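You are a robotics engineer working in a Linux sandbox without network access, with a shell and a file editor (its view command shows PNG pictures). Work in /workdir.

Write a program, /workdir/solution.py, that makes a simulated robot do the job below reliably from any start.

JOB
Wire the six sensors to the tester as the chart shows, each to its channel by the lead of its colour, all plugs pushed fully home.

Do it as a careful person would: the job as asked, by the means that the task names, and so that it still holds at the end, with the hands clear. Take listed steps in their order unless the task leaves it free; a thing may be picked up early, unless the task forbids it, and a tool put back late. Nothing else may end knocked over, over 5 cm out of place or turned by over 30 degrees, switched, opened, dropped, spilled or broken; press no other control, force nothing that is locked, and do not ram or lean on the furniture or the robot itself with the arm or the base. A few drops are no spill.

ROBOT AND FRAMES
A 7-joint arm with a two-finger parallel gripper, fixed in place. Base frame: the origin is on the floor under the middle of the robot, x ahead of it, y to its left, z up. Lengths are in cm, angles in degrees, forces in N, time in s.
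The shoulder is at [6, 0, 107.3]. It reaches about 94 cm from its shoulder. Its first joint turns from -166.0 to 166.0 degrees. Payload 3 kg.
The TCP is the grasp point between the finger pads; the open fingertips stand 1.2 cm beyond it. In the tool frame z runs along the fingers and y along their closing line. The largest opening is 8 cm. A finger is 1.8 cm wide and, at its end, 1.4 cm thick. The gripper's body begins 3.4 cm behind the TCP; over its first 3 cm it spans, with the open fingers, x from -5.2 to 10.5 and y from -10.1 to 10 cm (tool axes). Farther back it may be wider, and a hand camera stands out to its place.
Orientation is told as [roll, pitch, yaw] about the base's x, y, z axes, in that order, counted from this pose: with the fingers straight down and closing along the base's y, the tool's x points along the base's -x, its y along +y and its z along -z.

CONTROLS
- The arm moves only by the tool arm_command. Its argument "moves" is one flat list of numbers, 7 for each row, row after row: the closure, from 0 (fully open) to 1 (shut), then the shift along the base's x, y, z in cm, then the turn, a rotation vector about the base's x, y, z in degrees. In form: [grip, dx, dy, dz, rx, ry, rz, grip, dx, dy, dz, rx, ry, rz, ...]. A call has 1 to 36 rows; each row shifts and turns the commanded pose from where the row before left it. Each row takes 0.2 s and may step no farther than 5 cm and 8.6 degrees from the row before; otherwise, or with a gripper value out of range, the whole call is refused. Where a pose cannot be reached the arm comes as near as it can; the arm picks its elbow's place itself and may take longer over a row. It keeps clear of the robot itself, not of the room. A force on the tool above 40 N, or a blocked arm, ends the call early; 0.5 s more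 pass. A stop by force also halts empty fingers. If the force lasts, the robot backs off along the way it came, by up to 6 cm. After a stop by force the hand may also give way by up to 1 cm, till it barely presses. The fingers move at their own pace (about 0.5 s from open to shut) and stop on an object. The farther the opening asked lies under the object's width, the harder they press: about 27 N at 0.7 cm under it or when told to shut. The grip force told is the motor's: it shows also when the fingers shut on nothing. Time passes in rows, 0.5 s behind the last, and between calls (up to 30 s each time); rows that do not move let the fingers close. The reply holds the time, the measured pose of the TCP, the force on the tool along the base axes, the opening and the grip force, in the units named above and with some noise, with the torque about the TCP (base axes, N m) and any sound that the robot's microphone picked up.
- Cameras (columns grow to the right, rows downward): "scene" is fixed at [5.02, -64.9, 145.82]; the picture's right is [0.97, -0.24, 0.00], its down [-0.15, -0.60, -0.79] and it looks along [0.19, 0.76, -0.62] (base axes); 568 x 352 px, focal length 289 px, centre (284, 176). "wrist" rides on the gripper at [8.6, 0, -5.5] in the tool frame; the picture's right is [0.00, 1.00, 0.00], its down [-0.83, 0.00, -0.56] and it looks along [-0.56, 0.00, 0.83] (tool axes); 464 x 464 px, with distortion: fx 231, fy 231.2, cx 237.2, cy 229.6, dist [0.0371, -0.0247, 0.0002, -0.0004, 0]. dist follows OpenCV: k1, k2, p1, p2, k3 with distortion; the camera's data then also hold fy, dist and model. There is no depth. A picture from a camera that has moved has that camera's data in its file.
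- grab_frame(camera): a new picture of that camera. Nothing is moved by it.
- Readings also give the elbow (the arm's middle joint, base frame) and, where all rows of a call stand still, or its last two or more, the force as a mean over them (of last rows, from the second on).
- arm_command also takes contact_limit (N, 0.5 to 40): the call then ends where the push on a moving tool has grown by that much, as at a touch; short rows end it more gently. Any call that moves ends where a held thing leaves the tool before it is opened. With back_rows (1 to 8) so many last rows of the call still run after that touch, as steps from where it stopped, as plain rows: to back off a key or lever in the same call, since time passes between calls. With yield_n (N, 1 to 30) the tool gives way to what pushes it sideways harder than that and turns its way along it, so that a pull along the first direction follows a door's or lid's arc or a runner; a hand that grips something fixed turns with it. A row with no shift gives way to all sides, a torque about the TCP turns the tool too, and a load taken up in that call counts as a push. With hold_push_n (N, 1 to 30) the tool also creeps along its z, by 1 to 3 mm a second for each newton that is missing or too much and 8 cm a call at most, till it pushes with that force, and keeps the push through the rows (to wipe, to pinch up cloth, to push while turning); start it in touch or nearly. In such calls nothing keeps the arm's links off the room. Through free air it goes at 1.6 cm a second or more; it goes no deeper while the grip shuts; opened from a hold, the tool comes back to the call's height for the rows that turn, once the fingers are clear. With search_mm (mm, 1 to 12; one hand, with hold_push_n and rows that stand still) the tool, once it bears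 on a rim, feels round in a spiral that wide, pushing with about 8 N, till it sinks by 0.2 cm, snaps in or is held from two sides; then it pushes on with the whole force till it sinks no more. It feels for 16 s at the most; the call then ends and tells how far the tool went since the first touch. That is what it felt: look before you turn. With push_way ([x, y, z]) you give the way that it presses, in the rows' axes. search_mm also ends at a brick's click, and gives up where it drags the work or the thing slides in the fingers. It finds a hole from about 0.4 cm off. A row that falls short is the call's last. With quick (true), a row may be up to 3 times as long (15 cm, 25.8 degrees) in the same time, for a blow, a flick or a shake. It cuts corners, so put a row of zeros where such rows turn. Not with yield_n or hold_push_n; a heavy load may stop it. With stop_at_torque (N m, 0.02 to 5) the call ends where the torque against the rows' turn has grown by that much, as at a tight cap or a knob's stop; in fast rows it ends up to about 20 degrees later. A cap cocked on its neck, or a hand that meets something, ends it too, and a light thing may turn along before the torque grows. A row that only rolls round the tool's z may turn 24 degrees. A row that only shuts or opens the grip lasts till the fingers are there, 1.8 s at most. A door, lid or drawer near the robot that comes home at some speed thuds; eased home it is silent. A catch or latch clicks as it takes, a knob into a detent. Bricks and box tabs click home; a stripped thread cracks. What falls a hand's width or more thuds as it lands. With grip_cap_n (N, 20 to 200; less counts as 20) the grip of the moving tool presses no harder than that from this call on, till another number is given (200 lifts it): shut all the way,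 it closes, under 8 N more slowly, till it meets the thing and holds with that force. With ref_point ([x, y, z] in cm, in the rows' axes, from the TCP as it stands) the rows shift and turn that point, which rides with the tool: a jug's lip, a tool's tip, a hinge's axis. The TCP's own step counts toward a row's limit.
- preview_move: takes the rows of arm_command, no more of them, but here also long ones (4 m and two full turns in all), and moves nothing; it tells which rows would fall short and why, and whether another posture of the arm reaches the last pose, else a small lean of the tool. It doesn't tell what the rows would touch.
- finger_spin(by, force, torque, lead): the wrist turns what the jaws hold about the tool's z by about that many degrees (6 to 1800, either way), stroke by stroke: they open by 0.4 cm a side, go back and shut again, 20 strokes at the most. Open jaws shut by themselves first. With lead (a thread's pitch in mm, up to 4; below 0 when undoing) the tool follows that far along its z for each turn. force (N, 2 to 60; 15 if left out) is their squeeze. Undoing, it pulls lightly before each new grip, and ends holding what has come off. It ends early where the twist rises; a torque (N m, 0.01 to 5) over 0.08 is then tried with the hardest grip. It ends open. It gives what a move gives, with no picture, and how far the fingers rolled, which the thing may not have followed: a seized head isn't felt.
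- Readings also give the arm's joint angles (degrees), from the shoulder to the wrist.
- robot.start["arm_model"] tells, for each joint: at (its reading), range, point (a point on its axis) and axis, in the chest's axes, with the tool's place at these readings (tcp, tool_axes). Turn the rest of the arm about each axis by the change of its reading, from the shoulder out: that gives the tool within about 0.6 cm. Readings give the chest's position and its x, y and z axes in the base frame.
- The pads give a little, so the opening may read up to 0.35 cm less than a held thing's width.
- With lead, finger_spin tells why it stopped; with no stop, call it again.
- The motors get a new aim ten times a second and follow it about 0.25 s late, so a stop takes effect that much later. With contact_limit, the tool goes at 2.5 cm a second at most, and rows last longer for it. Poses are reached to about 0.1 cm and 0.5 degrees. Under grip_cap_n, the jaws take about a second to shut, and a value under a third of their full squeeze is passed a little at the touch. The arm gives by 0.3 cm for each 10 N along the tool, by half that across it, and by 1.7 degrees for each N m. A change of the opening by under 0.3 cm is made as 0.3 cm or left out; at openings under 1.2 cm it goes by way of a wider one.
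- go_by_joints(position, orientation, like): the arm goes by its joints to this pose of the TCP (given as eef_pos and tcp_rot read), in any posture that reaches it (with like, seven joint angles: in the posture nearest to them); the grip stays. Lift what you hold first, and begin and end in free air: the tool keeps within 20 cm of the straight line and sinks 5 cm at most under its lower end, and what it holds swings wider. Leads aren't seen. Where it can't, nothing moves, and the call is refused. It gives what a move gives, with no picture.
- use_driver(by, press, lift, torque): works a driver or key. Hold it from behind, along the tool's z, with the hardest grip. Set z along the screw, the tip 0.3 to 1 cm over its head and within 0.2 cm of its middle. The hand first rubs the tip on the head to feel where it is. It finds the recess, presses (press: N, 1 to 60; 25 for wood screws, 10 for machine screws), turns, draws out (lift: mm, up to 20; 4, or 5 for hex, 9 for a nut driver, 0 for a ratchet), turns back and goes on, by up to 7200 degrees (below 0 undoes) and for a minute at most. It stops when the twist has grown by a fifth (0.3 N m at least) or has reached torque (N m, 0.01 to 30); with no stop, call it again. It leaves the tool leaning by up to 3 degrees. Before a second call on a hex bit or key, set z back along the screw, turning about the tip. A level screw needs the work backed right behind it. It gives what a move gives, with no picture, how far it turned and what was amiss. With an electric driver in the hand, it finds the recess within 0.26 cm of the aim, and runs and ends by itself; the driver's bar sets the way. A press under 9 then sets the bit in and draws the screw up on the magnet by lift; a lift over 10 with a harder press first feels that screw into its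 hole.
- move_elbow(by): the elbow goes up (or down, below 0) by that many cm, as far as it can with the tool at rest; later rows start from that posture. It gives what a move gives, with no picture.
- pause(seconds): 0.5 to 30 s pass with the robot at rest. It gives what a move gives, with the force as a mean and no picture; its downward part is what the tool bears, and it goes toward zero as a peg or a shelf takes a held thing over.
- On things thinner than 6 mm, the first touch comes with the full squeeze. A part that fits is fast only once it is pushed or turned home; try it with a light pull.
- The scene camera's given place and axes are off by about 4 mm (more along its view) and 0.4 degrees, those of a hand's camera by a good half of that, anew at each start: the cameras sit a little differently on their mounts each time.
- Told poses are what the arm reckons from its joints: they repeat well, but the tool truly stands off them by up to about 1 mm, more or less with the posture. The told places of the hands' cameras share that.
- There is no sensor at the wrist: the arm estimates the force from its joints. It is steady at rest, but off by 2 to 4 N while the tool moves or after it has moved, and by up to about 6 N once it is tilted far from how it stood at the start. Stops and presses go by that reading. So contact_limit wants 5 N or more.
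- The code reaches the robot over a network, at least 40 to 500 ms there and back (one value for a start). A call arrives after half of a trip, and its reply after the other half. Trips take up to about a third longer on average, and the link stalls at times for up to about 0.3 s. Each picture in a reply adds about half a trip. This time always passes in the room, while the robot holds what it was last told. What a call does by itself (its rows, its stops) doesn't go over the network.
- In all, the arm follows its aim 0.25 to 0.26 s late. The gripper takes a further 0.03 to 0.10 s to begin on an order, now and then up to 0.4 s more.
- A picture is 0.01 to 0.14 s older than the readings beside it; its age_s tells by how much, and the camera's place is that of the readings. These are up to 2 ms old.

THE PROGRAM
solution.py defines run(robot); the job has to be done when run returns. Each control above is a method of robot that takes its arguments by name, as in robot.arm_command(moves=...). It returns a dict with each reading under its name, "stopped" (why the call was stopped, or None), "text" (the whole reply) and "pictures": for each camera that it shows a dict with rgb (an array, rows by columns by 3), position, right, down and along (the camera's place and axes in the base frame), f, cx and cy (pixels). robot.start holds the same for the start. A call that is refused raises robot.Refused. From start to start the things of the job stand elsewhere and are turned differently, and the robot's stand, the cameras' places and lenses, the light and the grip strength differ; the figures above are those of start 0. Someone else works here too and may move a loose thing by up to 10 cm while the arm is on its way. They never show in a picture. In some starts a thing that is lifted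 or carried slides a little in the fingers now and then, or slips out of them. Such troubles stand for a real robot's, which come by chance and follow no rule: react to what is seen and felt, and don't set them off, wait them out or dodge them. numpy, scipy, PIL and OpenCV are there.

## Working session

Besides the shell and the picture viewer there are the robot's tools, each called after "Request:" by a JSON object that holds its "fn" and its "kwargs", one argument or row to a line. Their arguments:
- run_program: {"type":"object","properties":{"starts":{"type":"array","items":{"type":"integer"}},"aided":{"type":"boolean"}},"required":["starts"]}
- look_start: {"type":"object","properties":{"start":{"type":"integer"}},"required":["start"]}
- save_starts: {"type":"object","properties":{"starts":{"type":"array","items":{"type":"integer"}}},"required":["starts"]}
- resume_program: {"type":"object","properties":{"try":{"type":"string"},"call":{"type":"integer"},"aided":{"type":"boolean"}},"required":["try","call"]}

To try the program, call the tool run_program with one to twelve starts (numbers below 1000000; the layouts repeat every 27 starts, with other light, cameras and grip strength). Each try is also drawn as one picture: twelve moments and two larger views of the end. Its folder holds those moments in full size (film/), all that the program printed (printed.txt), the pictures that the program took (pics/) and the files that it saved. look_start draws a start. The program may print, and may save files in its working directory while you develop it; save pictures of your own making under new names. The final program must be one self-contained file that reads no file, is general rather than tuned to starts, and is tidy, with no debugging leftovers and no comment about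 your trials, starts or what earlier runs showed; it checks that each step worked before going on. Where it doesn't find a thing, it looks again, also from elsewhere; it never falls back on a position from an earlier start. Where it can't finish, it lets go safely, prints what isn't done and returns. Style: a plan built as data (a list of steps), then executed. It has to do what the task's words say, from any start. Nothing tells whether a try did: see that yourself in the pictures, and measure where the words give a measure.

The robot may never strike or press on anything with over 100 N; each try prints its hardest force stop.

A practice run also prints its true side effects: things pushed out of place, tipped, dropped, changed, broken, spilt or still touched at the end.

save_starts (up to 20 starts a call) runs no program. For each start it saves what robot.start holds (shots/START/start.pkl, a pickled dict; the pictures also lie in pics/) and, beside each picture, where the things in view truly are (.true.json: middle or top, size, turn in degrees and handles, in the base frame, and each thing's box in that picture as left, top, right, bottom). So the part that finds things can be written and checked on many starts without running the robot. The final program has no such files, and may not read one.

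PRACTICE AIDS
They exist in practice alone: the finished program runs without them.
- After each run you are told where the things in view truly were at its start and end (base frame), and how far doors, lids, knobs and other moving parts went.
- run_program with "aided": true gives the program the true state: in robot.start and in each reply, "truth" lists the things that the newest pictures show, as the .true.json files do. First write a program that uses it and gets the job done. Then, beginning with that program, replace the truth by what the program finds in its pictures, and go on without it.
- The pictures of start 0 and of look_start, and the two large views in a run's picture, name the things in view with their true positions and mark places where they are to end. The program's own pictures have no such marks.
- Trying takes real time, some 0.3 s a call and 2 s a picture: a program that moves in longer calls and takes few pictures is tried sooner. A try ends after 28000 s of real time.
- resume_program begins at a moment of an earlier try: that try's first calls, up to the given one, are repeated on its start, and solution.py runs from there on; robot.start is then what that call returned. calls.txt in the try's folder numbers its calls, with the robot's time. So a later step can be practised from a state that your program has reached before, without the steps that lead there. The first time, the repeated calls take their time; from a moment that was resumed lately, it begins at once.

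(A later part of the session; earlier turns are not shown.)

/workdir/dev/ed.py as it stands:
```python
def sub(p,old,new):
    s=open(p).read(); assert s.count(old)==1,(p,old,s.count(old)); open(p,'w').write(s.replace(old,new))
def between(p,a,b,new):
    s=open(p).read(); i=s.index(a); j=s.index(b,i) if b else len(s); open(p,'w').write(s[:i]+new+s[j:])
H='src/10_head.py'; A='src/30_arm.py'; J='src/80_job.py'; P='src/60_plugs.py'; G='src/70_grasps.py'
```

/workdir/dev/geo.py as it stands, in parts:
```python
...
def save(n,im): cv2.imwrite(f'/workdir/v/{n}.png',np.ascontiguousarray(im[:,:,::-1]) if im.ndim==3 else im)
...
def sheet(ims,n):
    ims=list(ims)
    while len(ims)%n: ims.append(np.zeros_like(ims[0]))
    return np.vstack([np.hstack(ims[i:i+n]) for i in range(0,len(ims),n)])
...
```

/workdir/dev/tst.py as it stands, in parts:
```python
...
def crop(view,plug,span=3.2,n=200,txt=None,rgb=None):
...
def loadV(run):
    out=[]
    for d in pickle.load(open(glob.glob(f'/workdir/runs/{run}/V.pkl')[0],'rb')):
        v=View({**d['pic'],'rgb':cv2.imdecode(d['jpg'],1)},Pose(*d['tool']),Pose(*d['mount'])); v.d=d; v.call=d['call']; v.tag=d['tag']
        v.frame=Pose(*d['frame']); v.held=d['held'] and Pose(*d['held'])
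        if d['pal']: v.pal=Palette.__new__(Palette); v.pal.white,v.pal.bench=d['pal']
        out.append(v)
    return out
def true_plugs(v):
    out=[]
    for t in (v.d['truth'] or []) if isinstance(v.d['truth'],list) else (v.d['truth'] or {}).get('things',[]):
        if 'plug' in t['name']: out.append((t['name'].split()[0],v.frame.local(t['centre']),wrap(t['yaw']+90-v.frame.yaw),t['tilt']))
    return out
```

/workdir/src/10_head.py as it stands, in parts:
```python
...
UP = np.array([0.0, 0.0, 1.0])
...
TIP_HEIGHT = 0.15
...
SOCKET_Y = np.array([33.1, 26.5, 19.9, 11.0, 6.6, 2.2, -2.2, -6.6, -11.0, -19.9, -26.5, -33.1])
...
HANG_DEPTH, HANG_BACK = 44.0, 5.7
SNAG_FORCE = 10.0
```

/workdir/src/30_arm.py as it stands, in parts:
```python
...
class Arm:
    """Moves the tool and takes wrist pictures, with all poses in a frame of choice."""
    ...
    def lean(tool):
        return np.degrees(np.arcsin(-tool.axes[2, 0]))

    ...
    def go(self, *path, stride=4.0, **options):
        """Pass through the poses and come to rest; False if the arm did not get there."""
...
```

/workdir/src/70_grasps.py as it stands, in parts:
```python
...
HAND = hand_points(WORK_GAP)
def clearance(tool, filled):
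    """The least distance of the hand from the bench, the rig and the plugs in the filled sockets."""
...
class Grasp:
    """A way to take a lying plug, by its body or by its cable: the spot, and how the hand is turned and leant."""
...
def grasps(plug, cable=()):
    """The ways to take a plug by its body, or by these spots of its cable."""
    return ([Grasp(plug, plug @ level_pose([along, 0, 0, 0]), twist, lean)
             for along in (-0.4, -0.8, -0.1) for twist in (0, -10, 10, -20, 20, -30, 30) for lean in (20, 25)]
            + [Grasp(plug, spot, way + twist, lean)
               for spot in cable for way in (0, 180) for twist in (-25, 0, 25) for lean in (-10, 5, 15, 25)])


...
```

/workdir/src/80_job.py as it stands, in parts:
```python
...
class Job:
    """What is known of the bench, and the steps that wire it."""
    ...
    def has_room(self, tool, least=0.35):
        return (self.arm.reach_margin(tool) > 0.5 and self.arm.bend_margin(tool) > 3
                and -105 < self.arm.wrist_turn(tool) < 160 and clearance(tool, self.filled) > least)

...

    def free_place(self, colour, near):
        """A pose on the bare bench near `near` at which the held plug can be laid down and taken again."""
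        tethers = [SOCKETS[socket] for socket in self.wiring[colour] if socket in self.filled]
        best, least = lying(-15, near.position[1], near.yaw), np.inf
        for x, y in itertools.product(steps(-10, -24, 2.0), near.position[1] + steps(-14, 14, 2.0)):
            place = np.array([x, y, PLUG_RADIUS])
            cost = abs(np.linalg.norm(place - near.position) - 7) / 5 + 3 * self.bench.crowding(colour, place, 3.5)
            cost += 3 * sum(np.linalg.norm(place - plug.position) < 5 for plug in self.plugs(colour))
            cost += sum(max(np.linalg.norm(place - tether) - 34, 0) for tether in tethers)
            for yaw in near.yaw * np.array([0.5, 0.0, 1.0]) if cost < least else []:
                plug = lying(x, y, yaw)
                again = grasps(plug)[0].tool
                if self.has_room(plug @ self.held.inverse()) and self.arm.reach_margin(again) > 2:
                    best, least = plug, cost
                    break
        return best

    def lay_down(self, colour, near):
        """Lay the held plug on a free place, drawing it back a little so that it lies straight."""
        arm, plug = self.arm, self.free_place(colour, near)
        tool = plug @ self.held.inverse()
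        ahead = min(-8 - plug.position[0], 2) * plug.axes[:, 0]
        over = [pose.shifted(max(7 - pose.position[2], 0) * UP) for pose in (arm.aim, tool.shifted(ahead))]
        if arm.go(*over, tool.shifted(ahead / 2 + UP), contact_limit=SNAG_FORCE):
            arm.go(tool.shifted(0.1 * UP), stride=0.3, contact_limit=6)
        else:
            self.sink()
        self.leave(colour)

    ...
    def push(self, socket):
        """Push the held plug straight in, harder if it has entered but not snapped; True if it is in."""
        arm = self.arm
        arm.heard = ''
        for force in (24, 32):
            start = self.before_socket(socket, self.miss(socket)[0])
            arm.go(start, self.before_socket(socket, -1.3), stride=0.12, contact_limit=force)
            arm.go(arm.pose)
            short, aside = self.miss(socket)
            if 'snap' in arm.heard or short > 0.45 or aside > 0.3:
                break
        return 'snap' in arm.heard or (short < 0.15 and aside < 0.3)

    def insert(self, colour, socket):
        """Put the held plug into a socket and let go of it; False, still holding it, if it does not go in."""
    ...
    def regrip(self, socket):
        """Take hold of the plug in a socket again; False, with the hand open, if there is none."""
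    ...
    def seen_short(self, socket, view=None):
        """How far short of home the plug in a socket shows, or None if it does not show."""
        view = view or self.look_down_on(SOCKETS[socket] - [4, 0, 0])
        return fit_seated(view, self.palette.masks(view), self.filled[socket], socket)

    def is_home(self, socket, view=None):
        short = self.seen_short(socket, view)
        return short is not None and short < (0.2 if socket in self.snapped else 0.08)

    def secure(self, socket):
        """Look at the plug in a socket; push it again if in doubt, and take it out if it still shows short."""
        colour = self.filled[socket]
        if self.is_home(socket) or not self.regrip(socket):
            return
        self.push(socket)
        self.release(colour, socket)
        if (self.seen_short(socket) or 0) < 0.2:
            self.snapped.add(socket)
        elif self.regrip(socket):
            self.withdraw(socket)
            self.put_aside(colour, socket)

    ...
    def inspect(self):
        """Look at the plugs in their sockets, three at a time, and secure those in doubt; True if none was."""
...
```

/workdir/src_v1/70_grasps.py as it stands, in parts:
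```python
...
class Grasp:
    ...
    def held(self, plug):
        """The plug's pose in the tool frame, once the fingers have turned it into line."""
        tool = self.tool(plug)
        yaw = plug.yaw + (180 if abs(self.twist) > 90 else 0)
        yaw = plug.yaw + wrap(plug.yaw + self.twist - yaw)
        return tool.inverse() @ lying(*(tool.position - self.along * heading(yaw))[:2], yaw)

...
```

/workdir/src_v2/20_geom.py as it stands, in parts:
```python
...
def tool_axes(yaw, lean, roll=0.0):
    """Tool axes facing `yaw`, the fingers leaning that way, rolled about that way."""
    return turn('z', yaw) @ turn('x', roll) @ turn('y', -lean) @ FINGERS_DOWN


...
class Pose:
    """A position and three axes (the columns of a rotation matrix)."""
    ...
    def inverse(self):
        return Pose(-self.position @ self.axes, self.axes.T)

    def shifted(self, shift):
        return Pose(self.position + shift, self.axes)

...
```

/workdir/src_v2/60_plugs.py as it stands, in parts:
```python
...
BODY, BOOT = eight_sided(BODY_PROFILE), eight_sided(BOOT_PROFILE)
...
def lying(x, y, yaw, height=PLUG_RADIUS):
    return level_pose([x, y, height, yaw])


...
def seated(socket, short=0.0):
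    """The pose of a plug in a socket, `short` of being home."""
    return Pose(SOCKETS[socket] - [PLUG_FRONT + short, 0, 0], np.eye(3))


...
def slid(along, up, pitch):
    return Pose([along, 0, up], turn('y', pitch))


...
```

View /workdir/v/a.png

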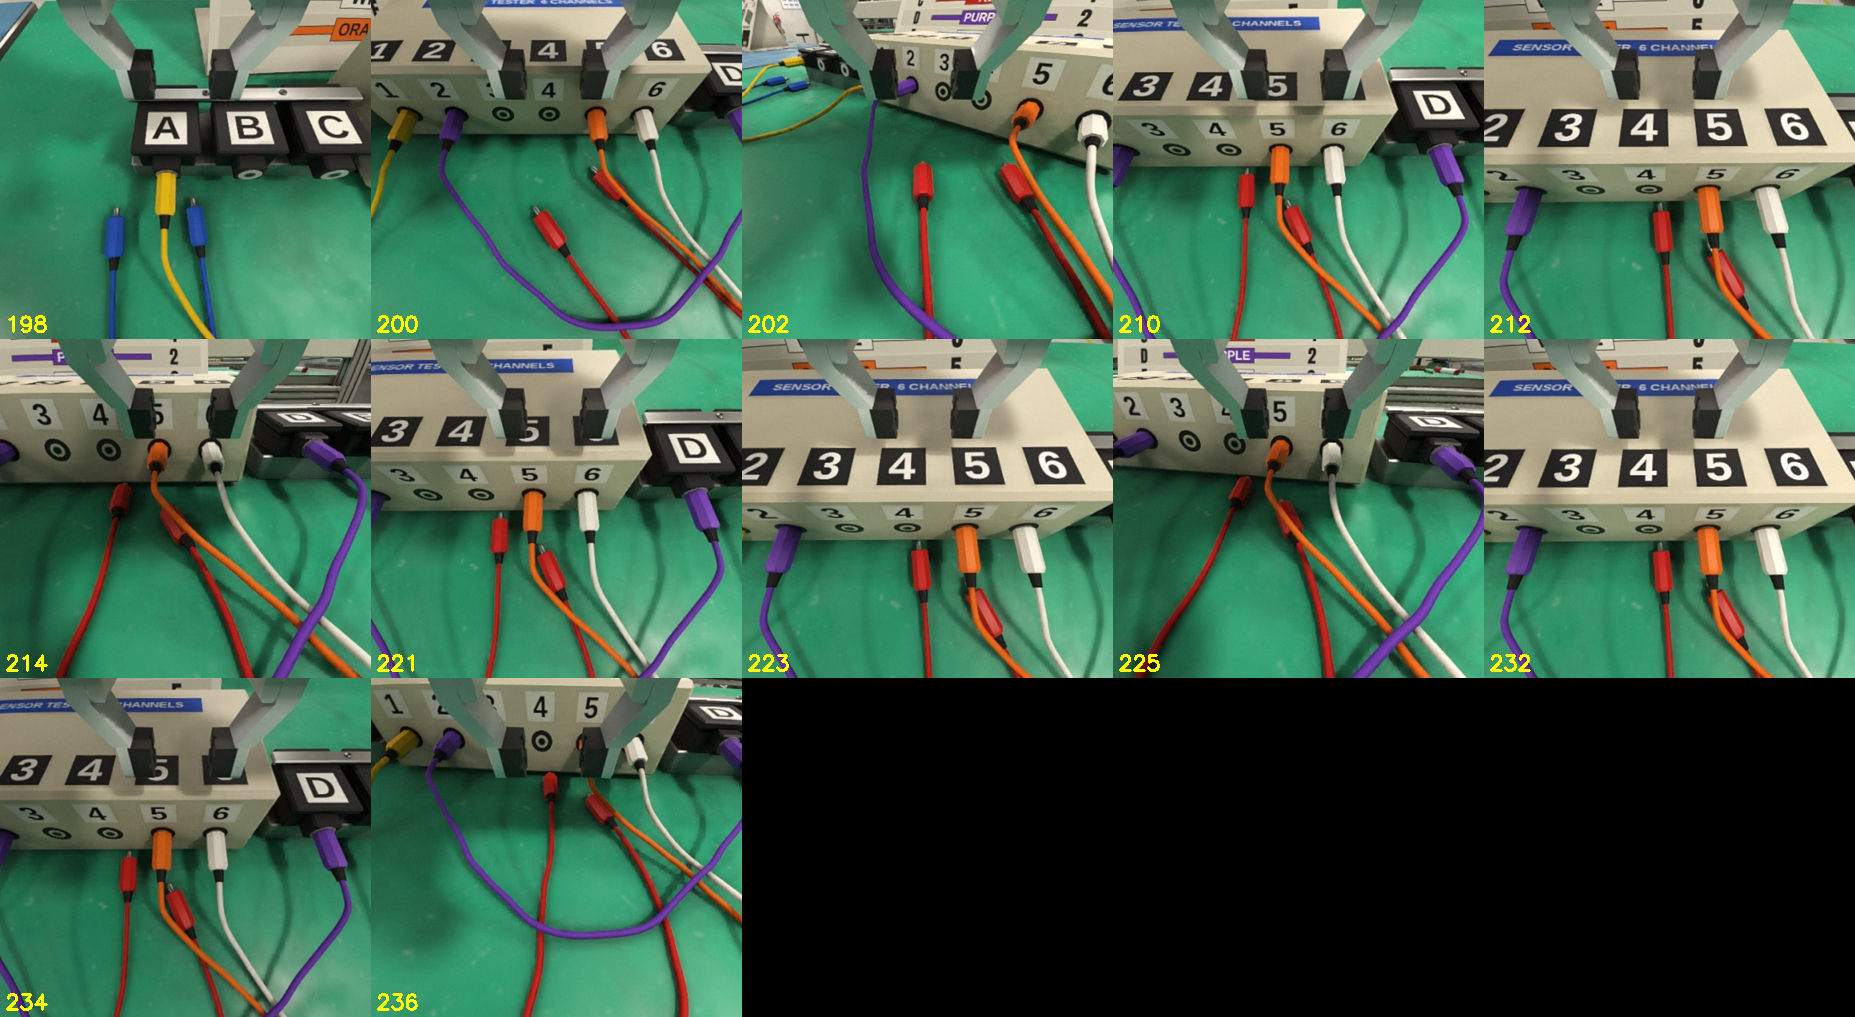

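Request:
{"fn": "run_program", "kwargs": {
  "starts": [38,39,41,42,44,45,46,48,50,51,52,28],
  "aided": true
}}

```text
start 38: the program ran to its end; ended at 762 s after 280 calls; force stops 0; side effects: none; picture: runs/014_start38/film.png
truly, at the start (base frame, cm): yellow lead middle [17.9, 62.5, 74.5]; yellow plug middle [28.7, 68.3, 74.7], turned -73.0 degrees; yellow plug middle [30.4, 61.6, 74.7], turned -80.0 degrees; blue lead middle [14.4, 65.2, 74.4]; blue plug middle [13.1, 75.4, 74.7], turned -25.0 degrees; blue plug middle [21.4, 77.8, 74.7], turned -21.0 degrees; red lead middle [43.1, 40.7, 74.3]; red plug middle [52.8, 48.6, 74.7], turned -67.0 degrees; red plug middle [55.5, 42.1, 74.7], turned -67.0 degrees; purple lead middle [27.7, 49.6, 74.3]; purple plug middle [39.0, 54.7, 74.7], turned -82.0 degrees; purple plug middle [40.0, 47.7, 74.7], turned -82.0 degrees; white lead middle [58.9, 9.4, 74.3]; white plug middle [59.5, 21.9, 74.7], turned -19.0 degrees; white plug middle [66.1, 19.6, 74.7], turned -19.0 degrees; orange lead middle [54.9, 20.5, 74.3]
truly, at the end (base frame, cm): yellow lead middle [26.7, 61.9, 75.7]; yellow plug middle [26.1, 77.1, 78.2], turned -45.0 degrees; yellow plug middle [41.7, 61.5, 78.2], turned -46.0 degrees; blue lead middle [32.1, 57.0, 76.4]; blue plug middle [47.9, 55.3, 78.2], turned -45.0 degrees; blue plug middle [30.7, 72.4, 78.2], turned 135.0 degrees; red lead middle [36.1, 52.4, 75.7]; red plug middle [35.4, 67.8, 78.2], turned -45.0 degrees; red plug middle [51.0, 52.2, 78.2], turned -45.0 degrees; purple lead middle [47.8, 42.1, 75.7]; purple plug middle [44.8, 58.4, 78.2], turned -45.0 degrees; purple plug middle [63.5, 39.7, 78.2], turned -46.0 degrees; white lead middle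 [54.7, 32.6, 76.0]; white plug middle [57.3, 45.9, 78.2], turned -45.0 degrees; white plug middle [68.2, 35.0, 78.2], turned -45.0 degrees; orange lead middle [57.4, 33.5, 76.2]

start 39: the program ran to its end; ended at 784 s after 272 calls; force stops 0; side effects: none; picture: runs/014_start39/film.png
truly, at the start (base frame, cm): yellow lead middle [20.9, 41.5, 74.3]; yellow plug middle [21.0, 53.9, 74.7], turned -17.0 degrees; yellow plug middle [27.7, 51.9, 74.7], turned -17.0 degrees; blue lead middle [10.6, 57.4, 74.3]; blue plug middle [13.6, 69.5, 74.7], turned -30.0 degrees; blue plug middle [19.6, 65.9, 74.7], turned -30.0 degrees; red lead middle [44.6, 30.7, 74.3]; red plug middle [50.9, 41.4, 74.7], turned -47.0 degrees; red plug middle [55.7, 36.3, 74.7], turned -47.0 degrees; purple lead middle [35.8, 34.2, 74.3]; purple plug middle [39.7, 46.0, 74.7], turned -35.0 degrees; purple plug middle [45.4, 42.0, 74.7], turned -35.0 degrees; white lead middle [46.7, 8.5, 74.3]; white plug middle [57.2, 15.1, 74.7], turned -74.0 degrees; white plug middle [59.2, 8.4, 74.7], turned -74.0 degrees; orange lead middle [52.5, 21.6, 74.3]
truly, at the end (base frame, cm): yellow lead middle [27.0, 54.8, 76.2]; yellow plug middle [41.7, 54.4, 78.2], turned 135.0 degrees; yellow plug middle [26.1, 70.0, 78.2], turned -45.0 degrees; blue lead middle [32.0, 49.9, 76.6]; blue plug middle [47.9, 48.2, 78.2], turned -45.0 degrees; blue plug middle [30.7, 65.4, 78.2], turned 135.0 degrees; red lead middle [35.5, 45.9, 75.8]; red plug middle [35.4, 60.7, 78.2], turned -45.0 degrees; red plug middle [51.0, 45.1, 78.2], turned -45.0 degrees; purple lead middle [47.6, 35.8, 75.9]; purple plug middle [63.5, 32.6, 78.2], turned -45.0 degrees; purple plug middle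 [44.8, 51.3, 78.2], turned 135.0 degrees; white lead middle [54.5, 25.7, 75.8]; white plug middle [57.2, 38.8, 78.1], turned -45.0 degrees; white plug middle [68.2, 27.9, 78.2], turned -45.0 degrees; orange lead middle [57.1, 25.7, 75.7]

start 41: the program ran to its end; ended at 834 s after 280 calls; force stops 0; side effects: none; picture: runs/014_start41/film.png
truly, at the start (base frame, cm): yellow lead middle [17.3, 39.6, 74.3]; yellow plug middle [18.3, 52.0, 74.7], turned -21.0 degrees; yellow plug middle [24.8, 49.5, 74.7], turned -21.0 degrees; blue lead middle [4.3, 51.6, 74.3]; blue plug middle [8.5, 63.3, 74.7], turned -36.0 degrees; blue plug middle [14.2, 59.2, 74.7], turned -36.0 degrees; red lead middle [35.4, 29.1, 74.3]; red plug middle [43.3, 38.8, 74.7], turned -55.0 degrees; red plug middle [47.3, 33.0, 74.7], turned -55.0 degrees; purple lead middle [33.1, 43.0, 74.3]; purple plug middle [35.3, 55.2, 74.7], turned -27.0 degrees; purple plug middle [41.5, 52.1, 74.7], turned -27.0 degrees; white lead middle [47.6, 8.6, 74.3]; white plug middle [55.8, 18.0, 74.7], turned -57.0 degrees; white plug middle [59.5, 12.1, 74.7], turned -57.0 degrees; orange lead middle [53.3, 22.5, 74.3]
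truly, at the end (base frame, cm): yellow lead middle [22.9, 58.7, 75.6]; yellow plug middle [22.5, 73.6, 78.2], turned -44.0 degrees; yellow plug middle [38.2, 58.0, 78.2], turned -45.0 degrees; blue lead middle [28.4, 53.5, 76.1]; blue plug middle [27.2, 68.9, 78.2], turned -45.0 degrees; blue plug middle [44.4, 51.7, 78.2], turned -45.0 degrees; red lead middle [32.1, 49.4, 75.8]; red plug middle [31.9, 64.2, 78.2], turned -45.0 degrees; red plug middle [47.5, 48.6, 78.2], turned -45.0 degrees; purple lead middle [44.2, 39.2, 76.0]; purple plug middle [60.0, 36.1, 78.3], turned -45.0 degrees; purple plug middle [41.3, 54.8, 78.2], turned 135.0 degrees; white lead middle [50.9, 29.4, 75.9]; white plug middle [53.7, 42.4, 78.2], turned -45.0 degrees; white plug middle [64.7, 31.4, 78.2], turned -45.0 degrees; orange lead middle [53.4, 29.3, 75.7]

start 42: the program ran to its end; ended at 832 s after 287 calls; force stops 1, the hardest at 40 N; side effects: none; picture: runs/014_start42/film.png
truly, at the start (base frame, cm): yellow lead middle [23.9, 48.6, 74.3]; yellow plug middle [26.5, 60.8, 74.7], turned -29.0 degrees; yellow plug middle [32.7, 57.4, 74.7], turned -29.0 degrees; blue lead middle [8.4, 66.0, 74.3]; red lead middle [39.2, 40.7, 74.3]; red plug middle [50.1, 46.7, 74.7], turned -77.0 degrees; red plug middle [51.7, 39.9, 74.7], turned -77.0 degrees; purple lead middle [30.3, 40.3, 74.4]; purple plug middle [34.5, 52.0, 74.7], turned -36.0 degrees; purple plug middle [40.1, 47.9, 74.7], turned -37.0 degrees; white lead middle [65.3, 9.2, 74.3]; white plug middle [68.4, 21.3, 74.7], turned -31.0 degrees; white plug middle [74.4, 17.7, 74.7], turned -31.0 degrees; orange lead middle [52.2, 21.3, 74.3]; orange plug middle [58.3, 32.1, 74.7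], turned -46.0 degrees; orange plug middle [63.2, 27.1, 74.7], turned -46.0 degrees
truly, at the end (base frame, cm): yellow lead middle [27.0, 61.7, 75.6]; yellow plug middle [26.0, 77.1, 78.2], turned -45.0 degrees; yellow plug middle [41.7, 61.5, 78.2], turned -45.0 degrees; blue lead middle [32.1, 57.1, 76.4]; blue plug middle [47.9, 55.3, 78.2], turned -45.0 degrees; blue plug middle [30.7, 72.5, 78.2], turned 135.0 degrees; red lead middle [35.6, 52.9, 75.8]; red plug middle [35.4, 67.8, 78.2], turned -45.0 degrees; red plug middle [51.0, 52.2, 78.2], turned -45.0 degrees; purple lead middle [47.3, 42.6, 75.6]; purple plug middle [44.8, 58.4, 78.2], turned -45.0 degrees; purple plug middle [63.5, 39.7, 78.2], turned -45.0 degrees; white lead middle [54.4, 33.0, 75.8]; white plug middle [57.2, 46.0, 78.2], turned -45.0 degrees; white plug middle [68.2, 35.0, 78.2], turned -45.0 degrees; orange lead middle [56.6, 33.2, 75.8]

start 44: the program ran to its end; ended at 779 s after 284 calls; force stops 0; side effects: none; picture: runs/014_start44/film.png
truly, at the start (base frame, cm): yellow lead middle [12.4, 37.4, 74.3]; yellow plug middle [10.8, 49.7, 74.7], turned -9.0 degrees; yellow plug middle [17.8, 48.6, 74.7], turned -9.0 degrees; blue lead middle [-2.4, 75.1, 74.3]; blue plug middle [9.0, 80.0, 74.7], turned -83.0 degrees; blue plug middle [9.9, 73.1, 74.7], turned -83.0 degrees; red lead middle [29.1, 31.7, 74.3]; red plug middle [36.0, 42.1, 74.7], turned -50.0 degrees; red plug middle [40.5, 36.7, 74.7], turned -50.0 degrees; purple lead middle [24.7, 40.8, 74.3]; purple plug middle [29.3, 52.4, 74.7], turned -38.0 degrees; purple plug middle [34.8, 48.0, 74.7], turned -38.0 degrees; white lead middle [47.7, 12.4, 74.4]; white plug middle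 [55.0, 22.4, 74.7], turned -50.0 degrees; white plug middle [59.3, 16.9, 74.7], turned -54.0 degrees; orange lead middle [41.0, 18.1, 74.4]
truly, at the end (base frame, cm): yellow lead middle [15.7, 58.9, 76.0]; yellow plug middle [31.1, 58.0, 78.2], turned -45.0 degrees; yellow plug middle [15.5, 73.6, 78.2], turned 135.0 degrees; blue lead middle [21.9, 52.9, 76.2]; blue plug middle [20.1, 68.9, 78.2], turned -45.0 degrees; blue plug middle [37.3, 51.7, 78.2], turned -45.0 degrees; red lead middle [25.6, 49.0, 75.5]; red plug middle [24.8, 64.2, 78.2], turned -45.0 degrees; red plug middle [40.4, 48.6, 78.2], turned -45.0 degrees; purple lead middle [36.7, 39.0, 75.8]; purple plug middle [34.2, 54.8, 78.2], turned -45.0 degrees; purple plug middle [52.9, 36.1, 78.2], turned -45.0 degrees; white lead middle [44.9, 28.6, 76.2]; white plug middle [57.6, 31.4, 78.2], turned 135.0 degrees; white plug middle [46.7, 42.4, 78.2], turned -45.0 degrees; orange lead middle [46.1, 29.6, 75.8]

start 45: the program ran to its end; ended at 792 s after 280 calls; force stops 0; side effects: none; picture: runs/014_start45/film.png
truly, at the start (base frame, cm): yellow lead middle [8.6, 55.3, 74.3]; yellow plug middle [17.8, 63.6, 74.7], turned -64.0 degrees; yellow plug middle [20.9, 57.4, 74.7], turned -64.0 degrees; blue lead middle [-7.7, 61.7, 74.3]; blue plug middle [3.2, 67.8, 74.7], turned -77.0 degrees; blue plug middle [4.7, 61.0, 74.7], turned -77.0 degrees; red lead middle [33.2, 34.8, 74.3]; red plug middle [39.2, 45.7, 74.7], turned -45.0 degrees; red plug middle [44.2, 40.8, 74.7], turned -45.0 degrees; purple lead middle [22.6, 46.0, 74.3]; purple plug middle [30.9, 55.3, 74.7], turned -58.0 degrees; purple plug middle [34.6, 49.3, 74.7], turned -58.0 degrees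; white lead middle [43.0, 10.7, 74.3]; white plug middle [52.3, 19.0, 74.7], turned -65.0 degrees; white plug middle [55.3, 12.7, 74.7], turned -65.0 degrees; orange lead middle [38.8, 24.7, 74.3]
truly, at the end (base frame, cm): yellow lead middle [16.5, 58.1, 75.8]; yellow plug middle [15.5, 73.6, 78.2], turned -54.0 degrees; yellow plug middle [31.1, 58.0, 78.2], turned -45.0 degrees; blue lead middle [21.9, 53.0, 76.0]; blue plug middle [20.1, 68.9, 78.2], turned -45.0 degrees; blue plug middle [37.3, 51.7, 78.2], turned -45.0 degrees; red lead middle [25.5, 48.9, 75.7]; red plug middle [24.8, 64.2, 78.2], turned -45.0 degrees; red plug middle [40.4, 48.6, 78.2], turned -45.0 degrees; purple lead middle [37.2, 38.6, 75.6]; purple plug middle [34.2, 54.8, 78.2], turned -45.0 degrees; purple plug middle [52.9, 36.1, 78.2], turned -45.0 degrees; white lead middle [43.9, 29.2, 75.7]; white plug middle [46.6, 42.4, 78.1], turned -45.0 degrees; white plug middle [57.6, 31.4, 78.1], turned -45.0 degrees; orange lead middle [46.5, 30.1, 76.0]

start 46: the program ran to its end; ended at 809 s after 298 calls; force stops 0; side effects: none; picture: runs/014_start46/film.png
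truly, at the start (base frame, cm): yellow lead middle [6.6, 53.8, 74.4]; yellow plug middle [11.4, 65.2, 74.7], turned -39.0 degrees; yellow plug middle [16.8, 60.8, 74.7], turned -40.0 degrees; blue lead middle [-3.8, 65.0, 74.3]; blue plug middle [2.5, 75.7, 74.7], turned -47.0 degrees; blue plug middle [7.3, 70.6, 74.7], turned -47.0 degrees; red lead middle [31.9, 36.2, 74.3]; red plug middle [36.4, 47.8, 74.7], turned -37.0 degrees; red plug middle [42.0, 43.6, 74.7], turned -37.0 degrees; purple lead middle [13.6, 57.7, 74.3]; purple plug middle [22.5, 66.3, 74.7], turned -62.0 degrees; purple plug middle [25.8, 60.1, 74.7], turned -62.0 degrees; white lead middle [55.3, 13.4, 74.3]; white plug middle [56.3, 25.8, 74.7], turned -21.0 degrees; white plug middle [62.8, 23.3, 74.7], turned -21.0 degrees; orange lead middle [46.5, 29.7, 74.3]
truly, at the end (base frame, cm): yellow lead middle [15.8, 66.1, 76.1]; yellow plug middle [31.1, 65.0, 78.2], turned -45.0 degrees; yellow plug middle [15.4, 80.7, 78.2], turned 134.0 degrees; blue lead middle [21.8, 59.9, 76.6]; blue plug middle [20.1, 76.0, 78.2], turned -45.0 degrees; blue plug middle [37.3, 58.8, 78.2], turned -45.0 degrees; red lead middle [25.8, 56.0, 75.7]; red plug middle [40.4, 55.7, 78.2], turned 135.0 degrees; red plug middle [24.8, 71.3, 78.2], turned -45.0 degrees; purple lead middle [37.0, 45.9, 76.6]; purple plug middle [52.9, 43.2, 78.2], turned 135.0 degrees; purple plug middle [34.2, 61.9, 78.2], turned -45.0 degrees; white lead middle [43.8, 36.5, 75.8]; white plug middle [46.6, 49.5, 78.2], turned -45.0 degrees; white plug middle [57.6, 38.5, 78.2], turned -45.0 degrees; orange lead middle [46.5, 36.3, 75.7]

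start 48: the program ran to its end; ended at 941 s after 330 calls; force stops 0; side effects: none; picture: runs/014_start48/film.png
truly, at the start (base frame, cm): yellow lead middle [4.5, 52.2, 74.3]; yellow plug middle [12.3, 61.9, 74.7], turned -56.0 degrees; yellow plug middle [16.3, 56.1, 74.7], turned -55.0 degrees; blue lead middle [-7.8, 61.2, 74.2]; blue plug middle [0.4, 70.5, 74.7], turned -58.0 degrees; blue plug middle [4.2, 64.6, 74.7], turned -58.0 degrees; red lead middle [37.2, 39.4, 74.3]; red plug middle [37.5, 51.8, 74.7], turned -18.0 degrees; red plug middle [44.2, 49.7, 74.7], turned -18.0 degrees; purple lead middle [16.6, 58.9, 74.3]; purple plug middle [25.5, 67.6, 74.7], turned -62.0 degrees; purple plug middle [28.8, 61.4, 74.7], turned -62.0 degrees; white lead middle [33.4, 19.3, 74.1]; white plug middle [41.7, 28.6, 74.7], turned -58.0 degrees; white plug middle [45.3, 22.6, 74.7], turned -58.0 degrees; orange lead middle [38.4, 27.7, 74.9]
truly, at the end (base frame, cm): yellow lead middle [15.9, 66.1, 75.7]; yellow plug middle [31.1, 65.0, 78.2], turned -45.0 degrees; yellow plug middle [15.5, 80.7, 78.2], turned 135.0 degrees; blue lead middle [21.9, 60.0, 76.0]; blue plug middle [20.1, 76.0, 78.2], turned -45.0 degrees; blue plug middle [37.3, 58.8, 78.1], turned -45.0 degrees; red lead middle [25.1, 56.3, 75.7]; red plug middle [24.8, 71.3, 78.2], turned -45.0 degrees; red plug middle [40.4, 55.7, 78.2], turned -45.0 degrees; purple lead middle [36.6, 46.1, 76.0]; purple plug middle [34.2, 61.9, 78.2], turned -45.0 degrees; purple plug middle [52.9, 43.2, 78.2], turned -45.0 degrees; white lead middle [44.0, 36.3, 75.9]; white plug middle [57.6, 38.5, 78.2], turned 135.0 degrees; white plug middle [46.7, 49.5, 78.2],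 turned 135.0 degrees; orange lead middle [47.1, 36.2, 76.2]

start 50: the program ran to its end; ended at 806 s after 277 calls; force stops 0; side effects: none; picture: runs/014_start50/film.png
truly, at the start (base frame, cm): yellow lead middle [2.9, 56.6, 74.3]; yellow plug middle [15.0, 59.4, 74.7], turned -60.0 degrees; blue lead middle [-9.7, 69.7, 74.3]; red lead middle [22.7, 35.9, 74.3]; red plug middle [31.1, 45.1, 74.7], turned -58.0 degrees; red plug middle [34.8, 39.2, 74.7], turned -58.0 degrees; purple lead middle [11.0, 46.4, 74.3]; purple plug middle [20.1, 55.0, 74.7], turned -63.0 degrees; purple plug middle [23.3, 48.7, 74.7], turned -63.0 degrees; white lead middle [41.4, 19.0, 74.3]; white plug middle [49.6, 28.3, 74.7], turned -58.0 degrees; white plug middle [53.4, 22.4, 74.7], turned -58.0 degrees; orange lead middle [35.1, 33.0, 74.3]; orange plug middle [41.6, 43.6, 74.7], turned -48.0 degrees; orange plug middle [46.3, 38.4, 74.7], turned -48.0 degrees
truly, at the end (base frame, cm): yellow lead middle [12.7, 61.7, 75.6]; yellow plug middle [11.9, 77.1, 78.2], turned -45.0 degrees; yellow plug middle [27.5, 61.5, 78.2], turned -46.0 degrees; blue lead middle [17.9, 57.0, 76.5]; blue plug middle [33.7, 55.3, 78.2], turned -45.0 degrees; blue plug middle [16.6, 72.5, 78.2], turned 135.0 degrees; red lead middle [21.5, 53.0, 76.2]; red plug middle [36.9, 52.2, 78.2], turned -45.0 degrees; red plug middle [21.2, 67.8, 78.2], turned 135.0 degrees; purple lead middle [33.3, 42.3, 75.9]; purple plug middle [30.7, 58.4, 78.2], turned -45.0 degrees; purple plug middle [49.4, 39.7, 78.2], turned -45.0 degrees; white lead middle [40.6, 32.8, 75.6]; white plug middle [43.1, 45.9, 78.3], turned -45.0 degrees; white plug middle [54.1, 35.0,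 78.2], turned -45.0 degrees; orange lead middle [42.8, 32.9, 76.2]

start 51: the program ran to its end; ended at 873 s after 278 calls; force stops 0; side effects: none; picture: runs/014_start51/film.png
truly, at the start (base frame, cm): yellow lead middle [14.1, 54.7, 74.5]; yellow plug middle [21.3, 64.4, 74.7], turned -56.0 degrees; yellow plug middle [26.7, 58.5, 74.7], turned -60.0 degrees; blue lead middle [9.9, 61.9, 74.4]; blue plug middle [13.7, 74.2, 74.7], turned -30.0 degrees; blue plug middle [18.4, 70.2, 74.7], turned -29.0 degrees; red lead middle [30.1, 40.7, 74.3]; red plug middle [37.0, 51.1, 74.7], turned -50.0 degrees; red plug middle [41.5, 45.8, 74.7], turned -50.0 degrees; purple lead middle [25.5, 54.5, 74.3]; purple plug middle [31.9, 65.2, 74.7], turned -50.0 degrees; purple plug middle [36.6, 60.0, 74.7], turned -49.0 degrees; white lead middle [62.9, 6.5, 74.3]; white plug middle [62.7, 19.0, 74.7], turned -16.0 degrees; white plug middle [69.4, 17.1, 74.7], turned -16.0 degrees; orange lead middle [54.2, 23.8, 74.3]
truly, at the end (base frame, cm): yellow lead middle [26.3, 62.4, 76.0]; yellow plug middle [41.7, 61.5, 78.2], turned -45.0 degrees; yellow plug middle [26.1, 77.1, 78.2], turned 135.0 degrees; blue lead middle [31.7, 56.9, 76.8]; blue plug middle [47.9, 55.3, 78.2], turned 135.0 degrees; blue plug middle [30.7, 72.4, 78.2], turned 135.0 degrees; red lead middle [36.5, 52.5, 75.9]; red plug middle [51.0, 52.2, 78.2], turned 135.0 degrees; red plug middle [35.4, 67.8, 78.2], turned -45.0 degrees; purple lead middle [47.8, 42.2, 76.8]; purple plug middle [63.5, 39.7, 78.2], turned 135.0 degrees; purple plug middle [44.8, 58.4, 78.2], turned -45.0 degrees; white lead middle [54.5, 32.9, 75.7]; white plug middle [57.3, 45.9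, 78.2], turned -45.0 degrees; white plug middle [68.2, 35.0, 78.2], turned -45.0 degrees; orange lead middle [56.7, 33.2, 75.7]

start 52: the program ran to its end; ended at 844 s after 288 calls; force stops 0; side effects: none; picture: runs/014_start52/film.png
truly, at the start (base frame, cm): yellow lead middle [20.9, 59.9, 74.3]; yellow plug middle [27.5, 70.4, 74.7], turned -49.0 degrees; yellow plug middle [32.1, 65.1, 74.7], turned -49.0 degrees; blue lead middle [3.5, 68.9, 74.3]; blue plug middle [16.0, 68.7, 74.7], turned -75.0 degrees; red lead middle [39.2, 31.4, 74.3]; red plug middle [41.0, 43.8, 74.7], turned -24.0 degrees; red plug middle [47.4, 40.9, 74.7], turned -24.0 degrees; purple lead middle [32.5, 50.8, 74.3]; purple plug middle [42.7, 58.0, 74.7], turned -71.0 degrees; purple plug middle [44.9, 51.4, 74.7], turned -71.0 degrees; white lead middle [64.8, 17.2, 74.3]; white plug middle [74.6, 24.9, 74.7], turned -68.0 degrees; white plug middle [77.2, 18.4, 74.7], turned -68.0 degrees; orange lead middle [50.4, 20.3, 74.3]; orange plug middle [48.4, 32.5, 74.7], turned -7.0 degrees
truly, at the end (base frame, cm): yellow lead middle [26.3, 62.2, 75.7]; yellow plug middle [26.1, 77.1, 78.2], turned -45.0 degrees; yellow plug middle [41.7, 61.5, 78.2], turned -45.0 degrees; blue lead middle [32.7, 56.2, 76.6]; blue plug middle [30.7, 72.5, 78.2], turned -45.0 degrees; blue plug middle [47.9, 55.3, 78.2], turned -46.0 degrees; red lead middle [36.3, 52.8, 75.8]; red plug middle [51.0, 52.2, 78.2], turned 135.0 degrees; red plug middle [35.4, 67.8, 78.2], turned -45.0 degrees; purple lead middle [47.6, 42.1, 75.9]; purple plug middle [44.8, 58.4, 78.2], turned -45.0 degrees; purple plug middle [63.5, 39.7, 78.2], turned -46.0 degrees; white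 lead middle [54.5, 33.0, 75.7]; white plug middle [57.2, 45.9, 78.2], turned -45.0 degrees; white plug middle [68.2, 35.0, 78.2], turned -45.0 degrees; orange lead middle [57.2, 33.3, 75.9]

start 28: the program ran to its end; ended at 744 s after 274 calls; force stops 0; side effects: none; picture: runs/014_start28/film.png
truly, at the start (base frame, cm): yellow lead middle [57.4, 40.6, 74.4]; yellow plug middle [69.8, 40.2, 74.7], turned -107.0 degrees; yellow plug middle [67.8, 33.6, 74.7], turned -108.0 degrees; blue lead middle [60.0, 47.1, 74.4]; blue plug middle [68.3, 56.2, 74.7], turned -60.0 degrees; blue plug middle [72.2, 50.4, 74.7], turned -60.0 degrees; red lead middle [55.8, 10.5, 74.5]; red plug middle [68.2, 9.1, 74.7], turned -117.0 degrees; red plug middle [65.0, 2.9, 74.7], turned -117.0 degrees; purple lead middle [50.1, 21.5, 74.3]; purple plug middle [62.3, 18.9, 74.7], turned -119.0 degrees; purple plug middle [58.9, 12.7, 74.7], turned -119.0 degrees; white lead middle [57.8, -26.1, 74.3]; white plug middle [69.2, -21.0, 74.7], turned -82.0 degrees; white plug middle [70.1, -27.9, 74.7], turned -82.0 degrees; orange lead middle [45.8, 6.9, 74.3]
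truly, at the end (base frame, cm): yellow lead middle [62.7, 34.7, 75.8]; yellow plug middle [72.9, 46.1, 78.3], turned -90.0 degrees; yellow plug middle [73.0, 24.0, 78.2], turned -90.0 degrees; blue lead middle [63.0, 27.6, 76.3]; blue plug middle [73.0, 15.2, 78.2], turned -90.0 degrees; blue plug middle [73.0, 39.5, 78.2], turned 90.0 degrees; red lead middle [63.0, 23.1, 76.0]; red plug middle [73.0, 10.8, 78.2], turned -90.0 degrees; red plug middle [73.0, 32.9, 78.2], turned 90.0 degrees; purple lead middle [63.5, 5.9, 75.7]; purple plug middle [72.9, 19.6, 78.1], turned -90.0 degrees; purple plug middle [73.0, -6.9, 78.2], turned -90.0 degrees; white lead middle [61.9, -5.6, 75.6]; white plug middle [73.0, 2.0, 78.2], turned -90.0 degrees; white plug middle [73.0, -13.5, 78.2], turned -90.0 degrees; orange lead middle [63.5, -6.5, 76.0]
```

```bash
cd /workdir; dev/sm 014 800
```

```text
014_start28 ['274', '744.0']  ybrypbrowpwo x -1.49..-1.36 
014_start38 ['280', '762.0']  ybrypbrowpwo x -1.58..-1.51 
014_start39 ['272', '783.7']  ybrypbr-wpw- x -1.68..-1.60 
  65 YELLOW; 87 seated(yellow,0) -> 0.09; gj; 
014_start41 ['280', '834.0']  ybrypbr-wpw- x -1.48..-1.36 
014_start42 ['287', '831.9']  ybrypbrowpwo x -1.61..-1.48 
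  67 YELLOW; 91 G(P(-18.7,42.1 y77) -0.1 c4.3 y97 l20); 98 hold[-0.46, 0.26, 9.95, 0.87]; 98 measure_hold False; 98 insert -> False; 98 free_place P(-15.0,33.1 y0); 100 * lay_down T(-14.6,33.2,2.0 y-0 l30) F[-0.8,1.3,0.7] gap 1.29 g32 STOP 40; gj; 106 G(P(-14.3,32.8 y39) -0.1 c3.6 y69 l20); 113 hold[0.12, 0.08, 8.17, 0.88]; gj; 
014_start44 ['284', '778.9']  ybrypbr-wpw- x -1.57..-1.41 
014_start45 ['280', '792.0']  ybrypbrowpwo x -1.65..-1.52 
  29 YELLOW; gj; gj; 64 hold[0.06, 0.07, 4.79, 0.89]; 
014_start46 ['298', '809.1']  ybrypbr-wpw- x -1.49..-1.34 
  149 PURPLE; 157 * hoist T(-8.0,11.4,50.1 y27 l35) F[0.8,-1.8,-0.4] gap 1.30 g40 thud; gj; 
  189 YELLOW; gj; gj; 219 survey([yellow]); 224 G(P(-20.4,38.3 y69) -4.1 c5.5 y71 l5); 229 * take T(-22.0,34.6,1.4 y71 l5) F[0.8,-1.8,-0.7] gap 0.24 g40; 229 free_place P(-16.0,24.3 y35); 
014_start48 ['330', '940.6']  ybrypbr-wpw- x -1.58..-1.47 
  73 WHITE; 88 hold[0.03, -0.58, -14.17, 0.83]; 88 measure_hold False; 88 insert -> False; 88 free_place P(-20.0,-3.0 y0); 107 hold[-0.0, 0.17, -10.08, 0.79]; 107 measure_hold False; 107 insert -> False; 107 free_place P(-24.0,-5.0 y0); 
  187 YELLOW; 211 survey([yellow]); 216 G(P(-21.1,38.3 y80) -5.7 c5.8 y79 l5); 221 * take T(-22.2,32.7,1.5 y79 l5) F[0.4,0.1,1.3] gap 0.29 g28; 221 free_place P(-12.0,40.3 y40); 
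  241 RED; 256 hold[0.12, -0.19, -6.84, 0.89]; 
014_start50 ['277', '805.5']  ybrypbrowpwo x -1.58..-1.41 
  25 WHITE; gj; 45 push(8) -> False; 45 withdraw(8); 50 * insert T(-2.4,-10.9,5.2 y-1 l18) F[-8.1,-1.4,-2.3] gap 1.32 g30  [0.23, 0.35, 0.25]; 
014_start51 ['278', '872.6']  ybrypbr-wpw- x -1.52..-1.44 
  225 BLUE; 227 G(P(-9.0,36.3 y70) -0.1 c3.4 y40 l20); gj; 
014_start52 ['288', '843.6']  ybrypbrowpwo x -1.69..-1.58 
  65 WHITE; 83 push(8) -> False; 83 withdraw(8); 88 * insert T(-1.9,-11.0,5.2 y-0 l18) F[-11.5,2.0,1.6] gap 1.30 g42 snap  [0.5, 0.54, 0.12]; 
  228 BLUE; 243 hold[0.03, -0.08, -7.34, 0.89]; 259 hold[0.57, -0.3, -55.84, 0.93]; 259 measure_hold False; 259 insert -> False; 259 free_place P(-24.0,24.5 y0); 
```

```bash
cd /workdir && python3 - <<'E'
import re,glob,numpy as np
a={'sec':[],'ins':[]}; nos=[]
for d in sorted(glob.glob('runs/01[234]*')):
    L=open(d+'/o.txt').read().split('\n'); ins=False; snap=False
    for l in L:
        if 'inspect(' in l: ins=True
        if ' insert(' in l or 'regrip(' in l: snap=False
        if 'snap' in l: snap=True
        if re.search(r'push\(\d+\) -> True',l) and not snap: nos.append((d,l))
        m=re.search(r'fit_seated\((\w+),(\d+)\) -> (\S+)',l)
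        if m: a['ins' if ins else 'sec'].append((m[1],int(m[2]),float(m[3]) if m[3]!='None' else 9))
for k,v in a.items():
    x=np.array([t[2] for t in v]); print(k,len(x),np.percentile(x,[0,2,16,50,84,98,100]))
    print({s:(round(np.mean([t[2] for t in v if t[1]==s]),2),round(np.std([t[2] for t in v if t[1]==s]),2)) for s in range(12)}.items().__repr__().replace('np.float64','')[11:])
print(nos)
E
python3 - <<'E'
import sys; sys.path.insert(0,'dev')
from tst import *
ims=[]
for run,s in (('014_start45',0),('012_start9',4),('013_start31',4),('013_start31',9),('014_start28',0),('014_start28',4)):
    V=[v for v in loadV(run) if 'inspect' in v.tag]; v=V[s//3]
    ims.append(crop(v,seated(s),span=3.4,n=300,txt=f'{run} {s}'))
    print([(c,p.round(2).tolist(),round(y),t) for c,p,y,t in true_plugs(v) if abs(p[1]-SOCKET_Y[s])<1])
save('a',sheet(ims,6))
E
```

```text
sec 264 [-0.14   -0.1074 -0.07   -0.04    0.01    0.0774  0.1   ]
[(0, ((-0.04), (0.06))), (1, ((-0.01), (0.05))), (2, ((-0.03), (0.04))), (3, ((-0.06), (0.03))), (4, ((-0.04), (0.03))), (5, ((-0.03), (0.03))), (6, ((-0.05), (0.02))), (7, ((-0.04), (0.03))), (8, ((-0.01), (0.04))), (9, ((-0.01), (0.03))), (10, ((-0.05), (0.04))), (11, ((0.01), (0.04)))])
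ins 264 [-0.16   -0.12   -0.07   -0.04    0.      0.0574  0.07  ]
[(0, ((-0.04), (0.06))), (1, ((-0.02), (0.05))), (2, ((-0.05), (0.05))), (3, ((-0.05), (0.03))), (4, ((-0.04), (0.02))), (5, ((-0.04), (0.03))), (6, ((-0.05), (0.02))), (7, ((-0.05), (0.02))), (8, ((-0.02), (0.03))), (9, ((-0.01), (0.04))), (10, ((-0.05), (0.04))), (11, ((-0.01), (0.04)))])
[]
[('yellow', [-1.59, 33.14, 4.11], -9, 90)]
[('purple', [-1.49, 6.6, 4.15], 79, 91)]
[('purple', [-1.52, 6.51, 4.21], 2, 90)]
[('purple', [-1.53, -19.79, 4.21], -3, 90)]
[('yellow', [-1.45, 33.05, 4.26], 0, 87)]
[('purple', [-1.49, 6.55, 4.06], 0, 93)]
```

View /workdir/v/a.png

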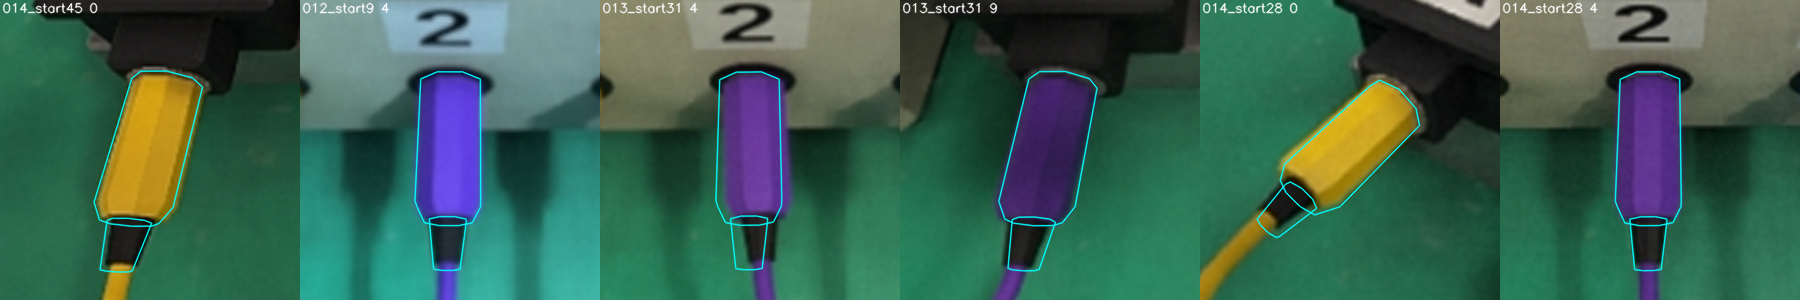

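```bash
cd /workdir && python3 - <<'E'
exec(open('dev/ed.py').read())
sub(J,'''    def free_place(self, colour, near):
''','''    def resting(self, plug):
        """The tool's pose with the held plug lying at this pose, as nearly as the hand may lean."""
        tool = plug @ self.held.inverse()
        axes = tool_axes(self.arm.facing(tool), np.clip(self.arm.lean(tool), -10, 25))
        lowest = (np.vstack([HAND, self.held(BODY)]) @ axes[2]).min()
        return Pose([*tool.position[:2], TIP_HEIGHT - lowest], axes)

    def free_place(self, colour, near):
''')
sub(J,"self.has_room(plug @ self.held.inverse()) and","self.has_room(self.resting(plug)) and")
sub(J,"""        tool = plug @ self.held.inverse()
        ahead = min""","""        tool = self.resting(plug)
        ahead = min""")
sub(J,"arm.go(tool.shifted(0.1 * UP), stride=0.3, contact_limit=6)","arm.go(tool, stride=0.25, contact_limit=6)")
sub(J,"short < (0.2 if socket in self.snapped else 0.08)","short < (HOME_MARGIN if socket in self.snapped else HOME_MARGIN / 2)")
sub(J,"(self.seen_short(socket) or 0) < 0.2","(self.seen_short(socket) or 0) < HOME_MARGIN")
sub(J,"(short < 0.15 and aside < 0.3)","(short < HOME_MARGIN and aside < 0.3)")
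sub(H,"SNAG_FORCE = 10.0\n","SNAG_FORCE, HOME_MARGIN = 10.0, 0.15\n")
E
dev/mk; awk 'length>120{print FILENAME": "FNR}' src/*.py; python3 - <<'E'
import sys; sys.path.insert(0,'/workdir/dev')
from tst import *
class A:
    facing=staticmethod(Arm.facing); lean=staticmethod(Arm.lean)
j=Job.__new__(Job); j.arm=A()
p=lying(-15,3,30)
for g in (grasps(p)[0], Grasp(p,p@lying(-9,1,10,0),0,5), Grasp(p,p@lying(-9,1,10,0),180,-10),Grasp(p,p@lying(-9,1,10,0),180,15)):
  for s in ((0,0,0),(-0.46,0.26,10),(0.57,-0.3,-56)) if g.by_body else [(0,0,0)]:
    j.held=g.held@slid(*s); t=j.resting(p); print(g.tool.position,t.position,round(Arm.facing(t)),round(Arm.lean(t)),round(clearance(t,{}),2))
E
```

```text
[-15.35   2.8    1.59] [-15.35   2.8    1.74] 30 20 1.99
[-15.35   2.8    1.59] [-15.04   2.98   1.62] 30 25 1.08
[-15.35   2.8    1.59] [-14.62   3.22   2.82] 30 -10 3.25
[-23.29  -0.63   1.42] [-23.29  -0.63   1.57] 40 5 2.09
[-23.29  -0.63   1.49] [-23.29  -0.63   1.64] -140 -10 2.07
[-23.29  -0.63   1.54] [-23.29  -0.63   1.69] -140 15 2.04
```

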